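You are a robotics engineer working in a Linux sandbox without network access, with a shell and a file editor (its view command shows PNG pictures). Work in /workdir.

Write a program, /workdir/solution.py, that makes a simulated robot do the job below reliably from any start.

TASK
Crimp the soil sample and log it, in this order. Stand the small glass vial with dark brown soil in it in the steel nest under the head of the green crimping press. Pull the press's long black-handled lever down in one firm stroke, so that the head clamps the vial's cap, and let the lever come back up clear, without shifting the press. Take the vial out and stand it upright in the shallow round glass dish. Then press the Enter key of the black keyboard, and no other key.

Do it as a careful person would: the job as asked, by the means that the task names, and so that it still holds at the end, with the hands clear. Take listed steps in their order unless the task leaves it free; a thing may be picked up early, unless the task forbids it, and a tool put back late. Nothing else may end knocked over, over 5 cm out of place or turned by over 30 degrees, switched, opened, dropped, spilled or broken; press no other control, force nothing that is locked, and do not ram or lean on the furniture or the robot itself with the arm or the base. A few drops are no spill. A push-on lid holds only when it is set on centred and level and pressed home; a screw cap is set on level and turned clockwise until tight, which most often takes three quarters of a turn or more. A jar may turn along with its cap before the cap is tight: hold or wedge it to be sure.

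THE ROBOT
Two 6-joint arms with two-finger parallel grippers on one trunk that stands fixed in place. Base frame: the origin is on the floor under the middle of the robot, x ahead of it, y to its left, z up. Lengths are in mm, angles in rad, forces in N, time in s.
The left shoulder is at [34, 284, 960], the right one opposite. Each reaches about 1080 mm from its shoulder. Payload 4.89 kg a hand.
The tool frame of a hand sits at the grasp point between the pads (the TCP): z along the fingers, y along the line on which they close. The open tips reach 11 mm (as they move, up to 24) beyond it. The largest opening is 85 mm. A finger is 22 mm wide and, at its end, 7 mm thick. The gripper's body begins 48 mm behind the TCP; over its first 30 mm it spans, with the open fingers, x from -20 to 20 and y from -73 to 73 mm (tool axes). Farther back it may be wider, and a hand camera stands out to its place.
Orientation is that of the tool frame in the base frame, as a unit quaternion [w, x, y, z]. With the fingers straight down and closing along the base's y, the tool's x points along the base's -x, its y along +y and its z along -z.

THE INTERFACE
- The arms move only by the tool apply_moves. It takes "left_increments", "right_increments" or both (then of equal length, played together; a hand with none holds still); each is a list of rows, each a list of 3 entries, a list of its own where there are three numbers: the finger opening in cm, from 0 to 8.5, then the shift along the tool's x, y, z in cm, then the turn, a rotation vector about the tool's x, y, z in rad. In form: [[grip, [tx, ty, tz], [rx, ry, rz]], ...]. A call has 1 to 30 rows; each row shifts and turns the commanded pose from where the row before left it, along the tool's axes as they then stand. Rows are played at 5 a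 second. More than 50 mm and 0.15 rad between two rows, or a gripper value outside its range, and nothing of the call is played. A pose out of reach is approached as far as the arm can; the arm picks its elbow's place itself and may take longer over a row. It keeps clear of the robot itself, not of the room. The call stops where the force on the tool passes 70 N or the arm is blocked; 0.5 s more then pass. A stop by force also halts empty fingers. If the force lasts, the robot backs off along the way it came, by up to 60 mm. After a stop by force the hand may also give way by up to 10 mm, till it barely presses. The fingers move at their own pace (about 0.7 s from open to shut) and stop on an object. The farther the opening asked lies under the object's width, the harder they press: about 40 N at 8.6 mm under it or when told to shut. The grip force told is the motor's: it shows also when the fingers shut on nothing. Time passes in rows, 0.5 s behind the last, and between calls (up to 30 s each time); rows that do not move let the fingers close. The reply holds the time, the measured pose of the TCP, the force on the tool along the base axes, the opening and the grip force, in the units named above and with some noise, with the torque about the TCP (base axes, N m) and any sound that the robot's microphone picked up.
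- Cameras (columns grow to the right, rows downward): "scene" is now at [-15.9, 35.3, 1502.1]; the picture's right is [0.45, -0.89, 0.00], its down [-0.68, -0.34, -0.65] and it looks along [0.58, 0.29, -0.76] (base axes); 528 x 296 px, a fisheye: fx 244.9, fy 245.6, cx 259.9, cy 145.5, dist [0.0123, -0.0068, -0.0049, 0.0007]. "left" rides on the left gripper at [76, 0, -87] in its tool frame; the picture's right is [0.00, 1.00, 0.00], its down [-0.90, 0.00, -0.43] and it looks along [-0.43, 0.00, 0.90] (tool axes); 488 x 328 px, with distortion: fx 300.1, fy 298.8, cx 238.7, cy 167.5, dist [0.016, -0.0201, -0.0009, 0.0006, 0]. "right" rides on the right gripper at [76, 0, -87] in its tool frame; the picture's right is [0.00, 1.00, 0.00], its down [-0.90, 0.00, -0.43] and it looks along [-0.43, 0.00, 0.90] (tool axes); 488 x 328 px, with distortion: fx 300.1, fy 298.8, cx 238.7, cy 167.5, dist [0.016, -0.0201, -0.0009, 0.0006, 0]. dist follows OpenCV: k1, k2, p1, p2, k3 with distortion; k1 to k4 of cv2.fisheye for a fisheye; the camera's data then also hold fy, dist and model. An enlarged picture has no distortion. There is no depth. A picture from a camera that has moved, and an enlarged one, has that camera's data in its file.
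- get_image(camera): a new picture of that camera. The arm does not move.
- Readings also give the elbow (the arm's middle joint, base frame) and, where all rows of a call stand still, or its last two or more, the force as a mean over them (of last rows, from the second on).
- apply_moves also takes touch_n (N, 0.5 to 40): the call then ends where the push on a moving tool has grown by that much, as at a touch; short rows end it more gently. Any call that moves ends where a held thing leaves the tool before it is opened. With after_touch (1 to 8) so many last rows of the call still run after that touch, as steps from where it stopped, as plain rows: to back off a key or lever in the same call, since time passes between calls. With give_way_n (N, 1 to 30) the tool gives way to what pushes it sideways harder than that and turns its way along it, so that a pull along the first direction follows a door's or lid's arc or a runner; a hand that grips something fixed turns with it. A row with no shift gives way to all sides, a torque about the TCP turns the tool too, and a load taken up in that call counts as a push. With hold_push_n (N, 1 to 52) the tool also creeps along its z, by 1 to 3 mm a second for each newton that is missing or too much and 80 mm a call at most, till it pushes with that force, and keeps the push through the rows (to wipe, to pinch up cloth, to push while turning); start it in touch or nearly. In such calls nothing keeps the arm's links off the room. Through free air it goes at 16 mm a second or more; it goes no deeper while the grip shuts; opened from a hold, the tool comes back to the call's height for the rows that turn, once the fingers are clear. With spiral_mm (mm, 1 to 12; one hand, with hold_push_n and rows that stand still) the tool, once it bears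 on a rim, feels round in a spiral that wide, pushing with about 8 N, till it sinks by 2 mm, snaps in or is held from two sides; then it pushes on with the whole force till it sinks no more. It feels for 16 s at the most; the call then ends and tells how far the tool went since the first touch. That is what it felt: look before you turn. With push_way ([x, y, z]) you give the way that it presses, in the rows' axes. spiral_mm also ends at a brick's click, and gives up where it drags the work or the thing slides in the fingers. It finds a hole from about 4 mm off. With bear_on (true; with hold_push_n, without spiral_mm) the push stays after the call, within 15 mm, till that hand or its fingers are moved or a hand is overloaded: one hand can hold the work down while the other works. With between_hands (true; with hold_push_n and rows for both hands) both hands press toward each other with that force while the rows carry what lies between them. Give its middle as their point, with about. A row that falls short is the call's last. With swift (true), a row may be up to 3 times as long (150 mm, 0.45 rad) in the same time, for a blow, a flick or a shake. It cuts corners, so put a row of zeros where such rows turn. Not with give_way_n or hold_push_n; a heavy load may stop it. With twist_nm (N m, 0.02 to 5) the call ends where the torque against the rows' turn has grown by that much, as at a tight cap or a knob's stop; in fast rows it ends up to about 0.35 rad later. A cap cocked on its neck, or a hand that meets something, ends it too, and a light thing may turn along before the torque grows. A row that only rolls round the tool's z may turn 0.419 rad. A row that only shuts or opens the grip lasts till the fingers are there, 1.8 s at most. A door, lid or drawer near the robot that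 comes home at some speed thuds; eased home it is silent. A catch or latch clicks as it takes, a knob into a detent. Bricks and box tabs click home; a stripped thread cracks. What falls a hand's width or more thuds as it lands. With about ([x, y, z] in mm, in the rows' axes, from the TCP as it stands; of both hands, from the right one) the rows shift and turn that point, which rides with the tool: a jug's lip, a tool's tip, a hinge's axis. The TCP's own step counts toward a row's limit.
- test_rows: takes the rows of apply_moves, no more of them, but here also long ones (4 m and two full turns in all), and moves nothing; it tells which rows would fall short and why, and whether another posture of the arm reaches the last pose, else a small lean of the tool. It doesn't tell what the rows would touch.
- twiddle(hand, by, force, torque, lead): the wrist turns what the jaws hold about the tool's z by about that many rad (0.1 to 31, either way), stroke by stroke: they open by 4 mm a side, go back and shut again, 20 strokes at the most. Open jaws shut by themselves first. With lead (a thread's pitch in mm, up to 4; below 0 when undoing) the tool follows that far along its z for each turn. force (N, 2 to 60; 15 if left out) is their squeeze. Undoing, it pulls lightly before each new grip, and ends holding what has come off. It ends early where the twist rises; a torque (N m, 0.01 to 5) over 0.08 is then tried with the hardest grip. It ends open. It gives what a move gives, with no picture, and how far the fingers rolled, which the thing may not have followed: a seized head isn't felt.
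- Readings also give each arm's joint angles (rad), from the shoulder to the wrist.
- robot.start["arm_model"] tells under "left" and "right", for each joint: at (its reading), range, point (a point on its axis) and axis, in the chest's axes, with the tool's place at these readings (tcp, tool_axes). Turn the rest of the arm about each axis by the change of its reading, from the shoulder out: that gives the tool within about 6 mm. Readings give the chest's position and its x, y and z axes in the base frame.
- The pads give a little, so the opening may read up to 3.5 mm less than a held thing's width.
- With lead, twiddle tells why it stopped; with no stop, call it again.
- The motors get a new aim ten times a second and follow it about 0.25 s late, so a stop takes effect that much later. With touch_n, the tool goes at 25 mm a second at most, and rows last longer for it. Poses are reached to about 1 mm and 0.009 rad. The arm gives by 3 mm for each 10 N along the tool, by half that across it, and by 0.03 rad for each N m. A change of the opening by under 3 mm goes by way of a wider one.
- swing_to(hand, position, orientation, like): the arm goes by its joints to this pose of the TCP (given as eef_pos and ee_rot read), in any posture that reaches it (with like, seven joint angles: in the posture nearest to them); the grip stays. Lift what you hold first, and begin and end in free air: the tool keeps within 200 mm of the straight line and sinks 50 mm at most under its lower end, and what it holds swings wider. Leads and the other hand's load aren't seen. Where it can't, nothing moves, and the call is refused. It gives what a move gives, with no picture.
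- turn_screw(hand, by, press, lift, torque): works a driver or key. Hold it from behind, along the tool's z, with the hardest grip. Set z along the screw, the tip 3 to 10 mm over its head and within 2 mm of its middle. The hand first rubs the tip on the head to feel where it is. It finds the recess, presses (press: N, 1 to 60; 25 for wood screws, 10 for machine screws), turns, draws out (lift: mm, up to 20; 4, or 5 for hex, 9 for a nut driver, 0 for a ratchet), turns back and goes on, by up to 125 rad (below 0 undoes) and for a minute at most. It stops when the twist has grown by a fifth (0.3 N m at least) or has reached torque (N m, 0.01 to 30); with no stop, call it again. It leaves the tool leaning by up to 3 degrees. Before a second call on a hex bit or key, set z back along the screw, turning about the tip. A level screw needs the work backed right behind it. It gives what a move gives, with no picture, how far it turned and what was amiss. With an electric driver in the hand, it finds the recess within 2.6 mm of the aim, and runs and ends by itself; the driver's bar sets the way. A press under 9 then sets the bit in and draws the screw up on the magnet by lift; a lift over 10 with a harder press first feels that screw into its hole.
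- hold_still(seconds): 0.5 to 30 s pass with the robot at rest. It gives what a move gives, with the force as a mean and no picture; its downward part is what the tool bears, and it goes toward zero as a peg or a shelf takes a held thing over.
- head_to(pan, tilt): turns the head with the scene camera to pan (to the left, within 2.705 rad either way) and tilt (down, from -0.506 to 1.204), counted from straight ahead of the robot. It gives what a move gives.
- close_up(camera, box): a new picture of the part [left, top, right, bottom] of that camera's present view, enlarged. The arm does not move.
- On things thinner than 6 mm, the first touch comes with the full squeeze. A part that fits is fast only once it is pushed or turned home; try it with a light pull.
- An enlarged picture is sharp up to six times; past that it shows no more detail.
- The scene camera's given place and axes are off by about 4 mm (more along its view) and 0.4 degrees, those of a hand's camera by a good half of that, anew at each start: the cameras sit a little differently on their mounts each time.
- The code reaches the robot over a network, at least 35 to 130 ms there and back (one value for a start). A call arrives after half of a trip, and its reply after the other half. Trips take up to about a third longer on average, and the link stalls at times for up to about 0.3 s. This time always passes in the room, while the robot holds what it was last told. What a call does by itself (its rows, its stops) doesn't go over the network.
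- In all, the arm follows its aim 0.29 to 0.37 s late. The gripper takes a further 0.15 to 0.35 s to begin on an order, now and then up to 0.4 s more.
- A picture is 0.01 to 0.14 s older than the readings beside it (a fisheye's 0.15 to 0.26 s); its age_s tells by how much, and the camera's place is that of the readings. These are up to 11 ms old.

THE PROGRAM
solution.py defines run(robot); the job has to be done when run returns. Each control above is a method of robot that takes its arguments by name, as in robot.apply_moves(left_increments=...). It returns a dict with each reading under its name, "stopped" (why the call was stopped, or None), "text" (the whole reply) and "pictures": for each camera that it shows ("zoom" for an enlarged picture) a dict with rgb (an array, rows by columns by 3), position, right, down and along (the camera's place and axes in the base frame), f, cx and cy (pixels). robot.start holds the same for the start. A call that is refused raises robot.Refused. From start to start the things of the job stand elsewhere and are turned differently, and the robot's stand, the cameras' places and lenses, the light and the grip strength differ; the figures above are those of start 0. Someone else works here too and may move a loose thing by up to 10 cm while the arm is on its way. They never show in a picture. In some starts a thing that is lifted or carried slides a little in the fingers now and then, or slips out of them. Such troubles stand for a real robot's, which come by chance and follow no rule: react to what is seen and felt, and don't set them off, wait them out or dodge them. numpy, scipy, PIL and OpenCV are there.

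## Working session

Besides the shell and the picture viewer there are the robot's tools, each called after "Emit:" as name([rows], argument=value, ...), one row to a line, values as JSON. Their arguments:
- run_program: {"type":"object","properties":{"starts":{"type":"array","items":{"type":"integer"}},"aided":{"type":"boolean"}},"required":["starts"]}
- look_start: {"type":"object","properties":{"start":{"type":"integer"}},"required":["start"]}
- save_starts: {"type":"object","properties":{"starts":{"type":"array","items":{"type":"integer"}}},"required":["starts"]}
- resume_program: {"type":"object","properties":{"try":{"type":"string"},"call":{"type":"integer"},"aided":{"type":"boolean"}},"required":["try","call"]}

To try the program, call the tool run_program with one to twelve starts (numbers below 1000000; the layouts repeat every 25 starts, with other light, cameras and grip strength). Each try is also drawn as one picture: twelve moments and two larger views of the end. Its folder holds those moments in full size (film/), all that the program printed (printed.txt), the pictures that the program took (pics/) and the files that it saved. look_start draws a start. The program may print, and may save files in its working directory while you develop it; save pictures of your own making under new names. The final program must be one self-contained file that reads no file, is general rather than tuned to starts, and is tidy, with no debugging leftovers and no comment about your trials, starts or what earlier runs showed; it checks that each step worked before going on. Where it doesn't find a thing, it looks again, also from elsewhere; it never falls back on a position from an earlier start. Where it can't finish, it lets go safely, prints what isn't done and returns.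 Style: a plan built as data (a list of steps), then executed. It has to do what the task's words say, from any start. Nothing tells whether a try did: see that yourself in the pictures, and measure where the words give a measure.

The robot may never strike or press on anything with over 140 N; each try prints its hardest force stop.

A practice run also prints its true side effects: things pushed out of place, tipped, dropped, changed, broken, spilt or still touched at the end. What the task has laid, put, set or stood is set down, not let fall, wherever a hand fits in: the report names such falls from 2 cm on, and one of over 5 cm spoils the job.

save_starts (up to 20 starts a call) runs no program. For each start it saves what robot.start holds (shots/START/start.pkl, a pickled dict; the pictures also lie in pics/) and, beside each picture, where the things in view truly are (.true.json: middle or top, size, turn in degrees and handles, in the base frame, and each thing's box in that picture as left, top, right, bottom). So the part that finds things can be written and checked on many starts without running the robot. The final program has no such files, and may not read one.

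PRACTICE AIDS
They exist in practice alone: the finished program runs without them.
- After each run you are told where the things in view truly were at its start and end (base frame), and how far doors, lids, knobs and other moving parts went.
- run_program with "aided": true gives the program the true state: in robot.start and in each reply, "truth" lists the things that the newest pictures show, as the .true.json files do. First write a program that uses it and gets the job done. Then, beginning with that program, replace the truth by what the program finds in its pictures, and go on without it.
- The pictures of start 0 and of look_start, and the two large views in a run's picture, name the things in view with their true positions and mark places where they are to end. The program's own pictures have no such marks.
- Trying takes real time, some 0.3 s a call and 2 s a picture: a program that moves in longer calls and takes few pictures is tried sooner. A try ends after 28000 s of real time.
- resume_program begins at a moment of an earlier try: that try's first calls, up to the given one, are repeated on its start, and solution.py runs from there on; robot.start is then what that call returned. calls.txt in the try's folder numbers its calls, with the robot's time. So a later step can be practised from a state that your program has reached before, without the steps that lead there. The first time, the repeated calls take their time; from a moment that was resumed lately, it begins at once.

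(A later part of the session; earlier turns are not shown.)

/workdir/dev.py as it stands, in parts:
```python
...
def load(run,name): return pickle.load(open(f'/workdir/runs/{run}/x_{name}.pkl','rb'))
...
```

View /workdir/start0/pics/000_scene.png

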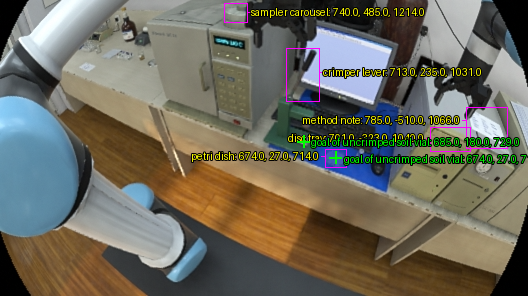

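```bash
cd /workdir; ls runs/005_start0/x_*.png runs/006_start0/x_*.png; cat montage.py; cat ex4.py | head -70; python montage.py view/m1.png 3 1 runs/007_start0/x_{over,pre,at,held,heldz,nest,innest,innestz,lever}.png
```

```text
runs/005_start0/x_a0.png
runs/005_start0/x_a1.png
runs/005_start0/x_a2.png
runs/005_start0/x_a3.png
runs/005_start0/x_b0.png
runs/005_start0/x_b1.png
runs/005_start0/x_b2.png
runs/005_start0/x_c0.png
runs/005_start0/x_c1.png
runs/005_start0/x_d0.png
runs/005_start0/x_e0.png
runs/005_start0/x_e1.png
runs/005_start0/x_s0.png
runs/006_start0/x_a0.png
runs/006_start0/x_a1.png
runs/006_start0/x_a2.png
runs/006_start0/x_a3.png
runs/006_start0/x_a4.png
runs/006_start0/x_a5.png
runs/006_start0/x_a6.png
runs/006_start0/x_a7.png
runs/006_start0/x_s0.png
runs/006_start0/x_s1.png
runs/006_start0/x_s2.png
import sys, cv2, numpy as np
def montage(ims, cols, out, scale=1.0):
    h=max(i.shape[0] for i in ims); w=max(i.shape[1] for i in ims)
    rows=(len(ims)+cols-1)//cols
    M=np.zeros((rows*h,cols*w,3),np.uint8)
    for k,i in enumerate(ims):
        M[(k//cols)*h:(k//cols)*h+i.shape[0],(k%cols)*w:(k%cols)*w+i.shape[1]]=i
    if scale!=1: M=cv2.resize(M,None,fx=scale,fy=scale,interpolation=cv2.INTER_AREA if scale<1 else cv2.INTER_CUBIC)
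    cv2.imwrite(out,M)
if __name__=='__main__':
    out=sys.argv[1]; cols=int(sys.argv[2]); scale=float(sys.argv[3])
    montage([cv2.imread(f) for f in sys.argv[4:]],cols,out,scale)
import pickle
np.set_printoptions(precision=1,suppress=True,linewidth=200)
KEYBOARD_CORNERS=np.array([[0,0,0],[170,465,0]])
def snap(robot,cam,name,box=None):
    r=robot.get_image(camera=cam) if box is None else robot.close_up(camera=cam,box=box)
    p=r['pictures'][cam if box is None else 'zoom']
    cv2.imwrite(f'x_{name}.png',p['rgb'][:,:,::-1]); pickle.dump((p,r.get('truth')),open(f'x_{name}.pkl','wb'))
    return {t['name']:t for t in r.get('truth',[])}
def show(a,h,tag):
    r=a.reading
    print(tag,r['time'],r[h+'_eef_pos'],'F',r[h+'_force'],'M',r[h+'_moment'],'gap',r[h+'_finger_gap'],r[h+'_grip_force'],r['stopped'],[l for l in r['text'].split('\n') if not l.startswith(('left','right','chest','head','time'))])
def run(robot):
    a=Arms(robot); T={t['name']:t for t in robot.start['truth']}
    nest=np.array(T['crimper nest']['top']); F=pose(nest-[0,0,22],turn(UP,np.radians(T['crimper nest']['yaw'])))
    vial=np.array(T['uncrimped soil vial']['centre'])*[1,1,0]+[0,0,707]; dish=np.array(T['petri dish']['centre'])*[1,1,0]+[0,0,707]
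    b=Bench(F,-78,-410,vial=vial,dish=dish)
    def go(h,goal,w):
        pl=Planner(h,b,a.joints(OTHER[h])); rt=pl.route((a.tool(h),a.wrist(h)),(goal,w),a.opening[h])
        print('route',[(t[:3,3],w) for t,w in rt]); a.follow(h,rt); show(a,h,'went')
    go('left',rest_pose('left',1),1)
    h='right'
    R=F[:3,:3]@hand_axes(15,15)
    G=pose(vial+[0,0,52],R); A=ahead(G)
    go(h,shifted(G,-70*A+10*UP),-1); snap(robot,h,'pre')
    a.opening[h]=55; a.glide(h,[G]); a.settle(h,G); show(a,h,'at'); snap(robot,h,'at')
    a.fingers(h,14); show(a,h,'shut'); snap(robot,h,'held'); snap(robot,h,'heldz',[170,90,310,230])
    a.glide(h,[shifted(G,38.5*UP)],step=20); show(a,h,'lift')
    N=pose(place(F,[0,0,52+38.5]),R); L=np.cross(UP,A)
    a.glide(h,[shifted(N,-60*A-75*L)],step=25); snap(robot,h,'nest')
    a.glide(h,[shifted(N,-45*A),N],step=20); a.settle(h,N); show(a,h,'over'); t=snap(robot,h,'over'); print(t['uncrimped soil vial'],t.get('crimp cap'))
    print(a.feel(h,-22*UP,4)); show(a,h,'down')
    a.fingers(h,55); show(a,h,'open')
    a.glide(h,[shifted(a.tool(h),-80*A)],step=20); t=snap(robot,h,'innest'); print(t['uncrimped soil vial'],t.get('crimp cap'))
    snap(robot,h,'innestz',[180,40,300,160])
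    def lever(ang,r=195): return F@pose(lever_point(r,ang),lever_axes(ang)@turn(X,np.radians(10)))
    L0=lever(0)
    go(h,shifted(L0,-70*L0[:3,2]),-1); snap(robot,h,'lever')
    a.glide(h,[L0]); a.settle(h,L0); a.fingers(h,19); show(a,h,'lever held'); snap(robot,h,'leverheld')
    prev=0
    for ang in [10,20,30,40,45,50,53,56,58,60,62,64]:
        n=int(np.ceil((ang-prev)/3))
        st=a.play(h,[lever(np.radians(x)) for x in np.linspace(prev,ang,n+1)[1:]]); prev=ang
        p=local(F,a.tool(h)[:3,3])-LEVER_PIVOT
        show(a,h,f'ang {ang} {np.degrees(np.arctan2(-p[1],p[2])-LEVER_REST):.1f}')
        if ang>=45:
            t=snap(robot,'scene',f'ang{ang}',[270,90,340,170]); print('    ',t['crimper lever']['now'],t.get('crimper jaw',{}).get('now'),t.get('bench crimper'),t.get('crimp cap',{}).get('centre'))
        if st or np.linalg.norm(a.force(h))>60: break
    a.play(h,[lever(np.radians(x)) for x in np.linspace(prev,0,16)[1:]]); show(a,h,'up')
    a.fingers(h,55); a.glide(h,[shifted(L0,-70*L0[:3,2])]); t=snap(robot,h,'leverup')
    N=pose(place(F,[0,0,52+22]),R)
    go(h,shifted(N,-80*A),-1); t=snap(robot,h,'after'); print(t['uncrimped soil vial'],t.get('crimp cap'),t.get('bench crimper'))
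    snap(robot,h,'afterz',[180,40,300,160])
```

View /workdir/view/m1.png

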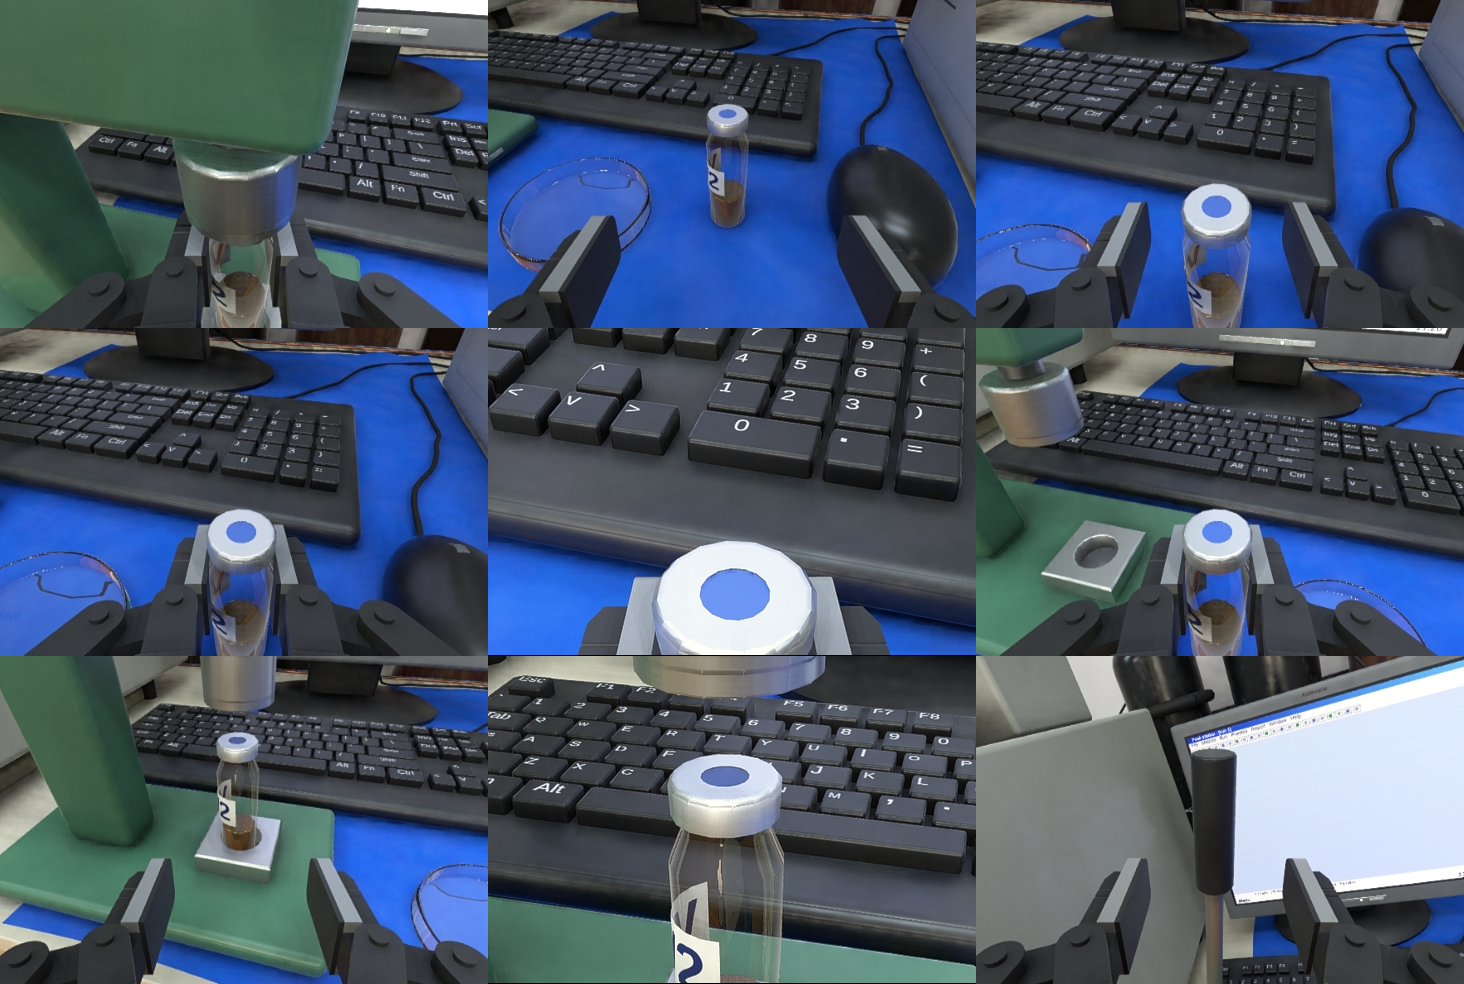

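```bash
cd /workdir; cut -c1-260 runs/007_start0/printed.txt | sed -n 8,50p; echo; cut -c1-260 runs/008_start0/printed.txt | head -50; cat ex5.py | tail -25; python - <<'E'
import json
for t in json.load(open('shots/0/pics/000_scene.true.json'))['things']: print(t)
E
```

```text
over 24.6 [685.2, 180.9, 797.3] F [0.6, 0.0, -0.2] M [0.0, 0.01, -0.05] gap 21.7 27.6 None []
{'name': 'uncrimped soil vial', 'centre': [685.0, 181.0, 784.0], 'size': [23.0, 23.0, 75.0], 'yaw': -159.0, 'tilt': 0, 'foot_top_z': [747.0, 822.0]} {'name': 'crimp cap', 'centre': [685.0, 181.0, 823.0], 'size': [22.0, 21.0, 3.0], 'yaw': -159.0, 'tilt': 0, 'fo
True
down 27.2 [685.1, 181.0, 779.4] F [-0.2, 0.0, 0.6] M [-0.02, -0.02, -0.01] gap 21.7 27.8 stopped in row 8 (right hand): the force on the tool changed by as much as was asked; the commanded pose now lies on the row's line, as far along as the tool got ["stopped
open 28.9 [685.1, 180.9, 779.4] F [0.6, 0.5, 0.6] M [0.0, 0.02, 0.01] gap 55.9 0.0 None []
{'name': 'uncrimped soil vial', 'centre': [684.0, 182.0, 766.0], 'size': [23.0, 23.0, 75.0], 'yaw': -158.0, 'tilt': 1, 'foot_top_z': [728.0, 804.0]} {'name': 'crimp cap', 'centre': [684.0, 182.0, 805.0], 'size': [22.0, 21.0, 3.0], 'yaw': -158.0, 'tilt': 1, 'fo
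route [(array([607.8, 160. , 778.7]), -1), (array([ 644.1,  204. , 1089.2]), -1)]
went 34.0 [643.5, 203.3, 1089.8] F [-0.4, 0.8, 0.5] M [-0.05, -0.04, 0.0] gap 55.9 0.0 None []
lever held 41.6 [713.1, 215.5, 1092.9] F [-0.9, 0.0, 0.6] M [-0.04, 0.12, 0.0] gap 23.7 15.7 None []
ang 10 9.9 43.2 [713.1, 184.2, 1080.5] F [-1.5, 1.2, -0.7] M [-0.17, -0.2, 0.01] gap 23.7 15.6 None []
ang 20 20.0 44.7 [712.9, 154.9, 1062.5] F [1.8, 0.5, 1.0] M [-0.1, -0.17, 0.02] gap 23.7 16.1 None []
ang 30 30.1 46.2 [712.8, 129.4, 1039.3] F [-0.3, 0.6, 2.9] M [-0.04, -0.13, 0.05] gap 23.7 15.9 None []
ang 40 39.9 47.8 [712.8, 108.9, 1013.1] F [-0.7, -1.4, 4.9] M [-0.11, -0.16, 0.03] gap 23.7 16.1 None []
ang 45 43.6 48.9 [712.8, 102.3, 1002.4] F [0.1, 3.0, 7.9] M [-0.46, 0.01, -0.03] gap 24.3 16.7 None []
     43.6 19.6 {'name': 'bench crimper', 'centre': [685.0, 231.0, 811.0], 'size': [130.0, 220.0, 210.0], 'yaw': 0.0, 'tilt': 1, 'foot_top_z': [705.0, 917.0]} [684.0, 182.0, 805.0]
ang 50 48.8 50.1 [713.2, 94.4, 986.7] F [-0.3, 8.4, 20.3] M [-0.32, 0.04, -0.03] gap 24.3 18.5 None []
     48.7 21.9 {'name': 'bench crimper', 'centre': [685.0, 231.0, 811.0], 'size': [130.0, 220.0, 210.0], 'yaw': 0.0, 'tilt': 1, 'foot_top_z': [705.0, 917.0]} [684.0, 182.0, 805.0]
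ang 53 51.2 51.1 [712.9, 90.0, 979.4] F [2.1, 8.5, 32.9] M [-0.36, 0.15, -0.05] gap 24.3 18.6 None []
     50.9 22.9 {'name': 'bench crimper', 'centre': [685.0, 230.0, 811.0], 'size': [130.0, 220.0, 210.0], 'yaw': 0.0, 'tilt': 0, 'foot_top_z': [706.0, 917.0]} [684.0, 181.0, 805.0]
ang 56 50.2 52.4 [713.2, 91.1, 982.9] F [-1.8, 9.6, 17.9] M [-1.02, 0.11, -0.12] gap 25.2 34.5 stopped in row 1 (right hand): the held thing left the tool; the commanded pose is now the measured one ['stopped in row 1 (right hand): the held thing left the tool
     49.6 22.3 {'name': 'bench crimper', 'centre': [685.0, 230.0, 812.0], 'size': [130.0, 220.0, 210.0], 'yaw': 0.0, 'tilt': 0, 'foot_top_z': [706.0, 917.0]} [684.0, 181.0, 805.0]
up 56.4 [713.3, 208.3, 1090.5] F [-4.0, -1.2, 7.2] M [0.01, 0.17, 0.01] gap 23.5 18.0 None []
route [(array([ 645.6,  203.1, 1087. ]), -1), (array([607.7, 159.3, 781. ]), -1)]
went 63.0 [609.9, 158.9, 779.8] F [-0.8, 0.8, -0.4] M [-0.01, -0.06, -0.01] gap 55.2 0.1 None []
{'name': 'uncrimped soil vial', 'centre': [685.0, 181.0, 766.0], 'size': [23.0, 23.0, 75.0], 'yaw': -158.0, 'tilt': 1, 'foot_top_z': [728.0, 804.0]} {'name': 'crimp cap', 'centre': [685.0, 181.0, 805.0], 'size': [22.0, 21.0, 3.0], 'yaw': -158.0, 'tilt': 1, 'fo

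lever held 40.9 [712.4, 215.5, 1092.7] F [0.4, 1.3, 0.4] M [-0.08, 0.01, -0.07] gap 23.4 39.2 None []
44 44.6 [712.8, 103.7, 1004.7] F [-5.3, 0.4, 5.1] M [-0.56, 0.1, 0.04] gap 23.4 40.2 None []
ang 46 45.3 45.9 [713.5, 99.3, 997.4] F [-5.2, 5.2, 11.4] M [-0.67, 0.28, -0.03] gap 23.4 39.0 None []
     45.2 20.4 [685.0, 231.0, 811.0] [705.0, 917.0] [1.0, 0.0, 0.0] [713.0, 272.0, 906.0] [685.0, 181.0, 805.0]
ang 48 47.4 47.4 [713.6, 96.1, 991.2] F [-4.5, 3.6, 18.8] M [-0.67, 0.19, 0.03] gap 23.4 40.3 None []
     47.3 21.3 [685.0, 231.0, 811.0] [705.0, 917.0] [1.0, 0.0, 0.0] [713.0, 272.0, 906.0] [685.0, 181.0, 805.0]
ang 49 49.1 48.8 [713.7, 93.6, 985.9] F [-3.1, 0.8, 23.5] M [-0.32, 0.12, 0.04] gap 23.4 40.2 None []
     49.1 22.1 [686.0, 231.0, 811.0] [705.0, 917.0] [1.0, 0.0, 0.0] [713.0, 272.0, 906.0] [685.0, 181.0, 805.0]
ang 50 50.4 50.2 [713.9, 92.0, 981.8] F [-3.4, -2.0, 28.9] M [-0.08, -0.15, 0.06] gap 23.4 39.5 None []
     50.2 22.6 [686.0, 231.0, 811.0] [705.0, 917.0] [1.0, 0.0, 0.0] [713.0, 272.0, 906.0] [685.0, 181.0, 805.0]
ang 51 51.1 51.7 [714.0, 91.1, 979.4] F [0.1, -1.5, 40.5] M [-0.19, -0.06, 0.13] gap 23.4 39.8 None []
     51.0 23.0 [686.0, 231.0, 811.0] [705.0, 917.0] [1.0, 0.0, 0.0] [713.0, 272.0, 906.0] [685.0, 181.0, 804.0]
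ang 51.5 51.5 53.2 [713.9, 90.2, 978.3] F [1.0, -2.1, 53.0] M [-0.2, -0.05, -0.13] gap 23.4 39.7 None []
     51.3 23.1 [686.0, 231.0, 811.0] [705.0, 917.0] [1.0, 0.0, 0.0] [713.0, 272.0, 906.0] [685.0, 181.0, 804.0]
ang 52 51.8 54.6 [713.4, 90.7, 977.2] F [2.0, -4.0, 69.4] M [-0.37, 0.09, -0.02] gap 23.4 40.2 None []
     51.5 23.2 [686.0, 231.0, 811.0] [705.0, 917.0] [1.0, 0.0, 0.0] [713.0, 272.0, 906.0] [685.0, 181.0, 804.0]
up 58.5 [712.7, 216.0, 1071.3] F [-0.9, -6.6, 30.1] M [0.56, 0.07, -0.09] gap 23.4 39.8 None []
def run(robot):
    a=Arms(robot); h='right'
    F=pose([685,180,707])
    def lever(ang,r=195): return F@pose(lever_point(r,ang),lever_axes(ang)@turn(X,np.radians(10)))
    a.fingers(h,0); show(a,h,'lever held')
    a.play(h,[lever(np.radians(x)) for x in np.linspace(0,44,16)[1:]]); show(a,h,'44')
    for ang,d in [(46,0.5),(48,2),(49,3),(50,4),(51,5),(51.5,6),(52,7),(52.5,8),(53,9),(53.5,10),(54,11)]:
        st=a.play(h,[shifted(lever(np.radians(ang)),-d*UP)]*3)
        p=local(F,a.tool(h)[:3,3])-LEVER_PIVOT
        show(a,h,f'ang {ang} {np.degrees(np.arctan2(-p[1],p[2])-LEVER_REST):.1f}')
        t=snap(robot,'scene',f'ang{ang}',[270,90,340,170]); c=t.get('bench crimper'); print('    ',t['crimper lever']['now'],t.get('crimper jaw',{}).get('now'),c['centre'],c['foot_top_z'],t['crimper lever']['axis'],t['crimper lever']['pivot'],t.get('crimp cap',{}).get('centre'))
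        if st or np.linalg.norm(a.force(h))>62: break
    a.play(h,[lever(np.radians(x)) for x in np.linspace(ang,0,16)[1:]]); show(a,h,'up')
    a.fingers(h,55)
{'name': 'uncrimped soil vial', 'centre': [698.0, -65.0, 745.0], 'size': [23.0, 23.0, 75.0], 'yaw': -159.0, 'tilt': 0, 'foot_top_z': [707.0, 782.0], 'box': [354, 153, 363, 164]}
{'name': 'crimper nest', 'top': [685.0, 180.0, 729.0], 'size': [26.0, 26.0], 'yaw': 0.0}
{'name': 'crimper lever', 'centre': [713.0, 235.0, 1031.0], 'handles': [[713.0, 216.0, 1092.0]], 'moves': 'turns', 'axis': [1.0, 0.0, 0.0], 'pivot': [713.0, 272.0, 906.0], 'now': -0.0, 'shut_open': [0.0, 60.0], 'box': [286, 48, 319, 101]}
{'name': 'petri dish', 'centre': [674.0, 27.0, 714.0], 'size': [88.0, 88.0, 14.0], 'yaw': -74.0, 'tilt': 0, 'foot_top_z': [707.0, 721.0], 'box': [325, 149, 346, 167]}
{'name': 'enter key', 'centre': [850.0, 71.0, 728.0], 'handles': [[850.0, 71.0, 732.0]], 'moves': 'slides', 'axis': [0.0, 0.0, -1.0], 'now': -0.0, 'shut_open': [0.0, 3.0]}
{'name': 'disc tray', 'centre': [701.0, -323.0, 1040.0], 'moves': 'slides', 'axis': [-1.0, 0.0, 0.0], 'now': 0.0, 'shut_open': [0.0, 145.0], 'box': [430, 127, 470, 151]}
{'name': 'disc eject button', 'centre': [634.0, -376.0, 1018.0], 'handles': [[632.0, -376.0, 1018.0]], 'moves': 'slides', 'axis': [1.0, 0.0, 0.0], 'now': -0.0, 'shut_open': [0.0, 2.0]}
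{'name': 'auto key on the white chromatograph', 'centre': [632.0, 438.0, 1017.0], 'handles': [[631.0, 438.0, 1017.0]], 'moves': 'slides', 'axis': [1.0, 0.0, 0.0], 'now': -0.0, 'shut_open': [0.0, 2.0]}
{'name': 'computer power button', 'centre': [634.0, -398.0, 882.0], 'handles': [[632.0, -398.0, 882.0]], 'moves': 'slides', 'axis': [1.0, 0.0, 0.0], 'now': -0.0, 'shut_open': [0.0, 2.0]}
{'name': 'ignite key on the white chromatograph', 'centre': [632.0, 438.0, 981.0], 'handles': [[631.0, 438.0, 981.0]], 'moves': 'slides', 'axis': [1.0, 0.0, 0.0], 'now': -0.0, 'shut_open': [0.0, 2.0]}
{'name': 'sampler carousel', 'centre': [740.0, 485.0, 1214.0], 'moves': 'turns', 'axis': [0.0, 0.0, 1.0], 'pivot': [740.0, 485.0, 1205.0], 'now': 0.0, 'shut_open': [0.0, 360.0], 'box': [224, 3, 247, 22]}
{'name': 'stop key on the white chromatograph', 'centre': [632.0, 484.0, 1017.0], 'handles': [[631.0, 484.0, 1017.0]], 'moves': 'slides', 'axis': [1.0, 0.0, 0.0], 'now': -0.0, 'shut_open': [0.0, 2.0]}
{'name': 'method note', 'centre': [785.0, -510.0, 1066.0], 'corners': [[852.0, -605.0, 1066.0], [852.0, -415.0, 1066.0], [717.0, -415.0, 1066.0], [717.0, -605.0, 1066.0]], 'top_z': 1067.0, 'box': [466, 107, 507, 148]}
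{'name': 'nine key on the white chromatograph', 'centre': [632.0, 438.0, 945.0], 'handles': [[631.0, 438.0, 945.0]], 'moves': 'slides', 'axis': [1.0, 0.0, 0.0], 'now': -0.0, 'shut_open': [0.0, 2.0]}
{'name': 'cool key on the white chromatograph', 'centre': [632.0, 484.0, 981.0], 'handles': [[631.0, 484.0, 981.0]], 'moves': 'slides', 'axis': [1.0, 0.0, 0.0], 'now': -0.0, 'shut_open': [0.0, 2.0]}
```

```bash
cd /workdir; python montage.py view/m1.png 3 1 runs/005_start0/x_{a0,a1,b0,c0,c1,d0,e0,e1,s0}.png; sed -n 1,60p runs/005_start0/calls.txt | cut -c1-150 | head -5; cat runs/005_start0/solution.py | tail -32 | cut -c1-220
```

```text
1 4.8 s swing_to
2 6.7 s apply_moves
3 6.8 s get_image
4 6.9 s close_up
5 7.0 s close_up
    def save(s,pic,name,r=None):
        s.n+=1
        cv2.imwrite(f'x_{name}.png',pic['rgb'][:,:,::-1])
        pickle.dump((pic,{k:v for k,v in (r or s.last).items() if k!='pictures'}),open(f'x_{name}.pkl','wb'))
    def pic(s,cam,name):
        r=s.r.get_image(camera=cam); s.save(r['pictures'][cam],name,r); return r['pictures'][cam]
    def zoom(s,cam,box,name):
        r=s.r.close_up(camera=cam,box=[int(b) for b in box]); s.save(r['pictures']['zoom'],name,r); return r['pictures']['zoom']
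def proj(pic,P):
    d=np.array(P,float)-pic['position']; z=d@pic['along']
    return np.array([pic['cx']+pic['f']*(d@pic['right'])/z, pic['cy']+pic['f']*(d@pic['down'])/z])
def zat(b,cam,pic,P,w,name):
    u,v=proj(pic,P); h=w*328/488
    u=np.clip(u,w/2,488-w/2); v=np.clip(v,h/2,328-h/2)
    return b.zoom(cam,[u-w/2,v-h/2,u+w/2,v+h/2],name)
def run(robot):
    b=Bot(robot)
    b.swing('right',[470,0,900],tool(20,15),like=[0.7,0.3,0,2.1,0.6,-1.9,0])
    b.go('right',[540,-65,770],tool(0,0))
    p=b.pic('right','a0'); zat(b,'right',p,[698,-65,745],200,'a1');zat(b,'right',p,[698,-65,782],82,'a2'); zat(b,'right',p,[674,27,714],200,'a3')
    b.go('right',[540,180,770],tool(0,0))
    p=b.pic('right','b0'); zat(b,'right',p,[685,180,729],130,'b1'); zat(b,'right',p,[685,180,840],130,'b2')
    b.go('right',[480,160,900],tool(0,-15))
    p=b.pic('right','c0'); zat(b,'right',p,[713,240,1000],330,'c1')
    b.go('right',[520,0,900],tool(40,0))
    p=b.pic('right','d0')
    b.go('right',[560,30,900],tool(0,35))
    b.go('right',[720,30,860],tool(0,60))
    p=b.pic('right','e0'); zat(b,'right',p,[850,71,732],130,'e1')
    b.go('right',[560,0,950],tool(0,45))
    r=robot.head_to(pan=0.1,tilt=0.7)
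    b.pic('scene','s0')
```

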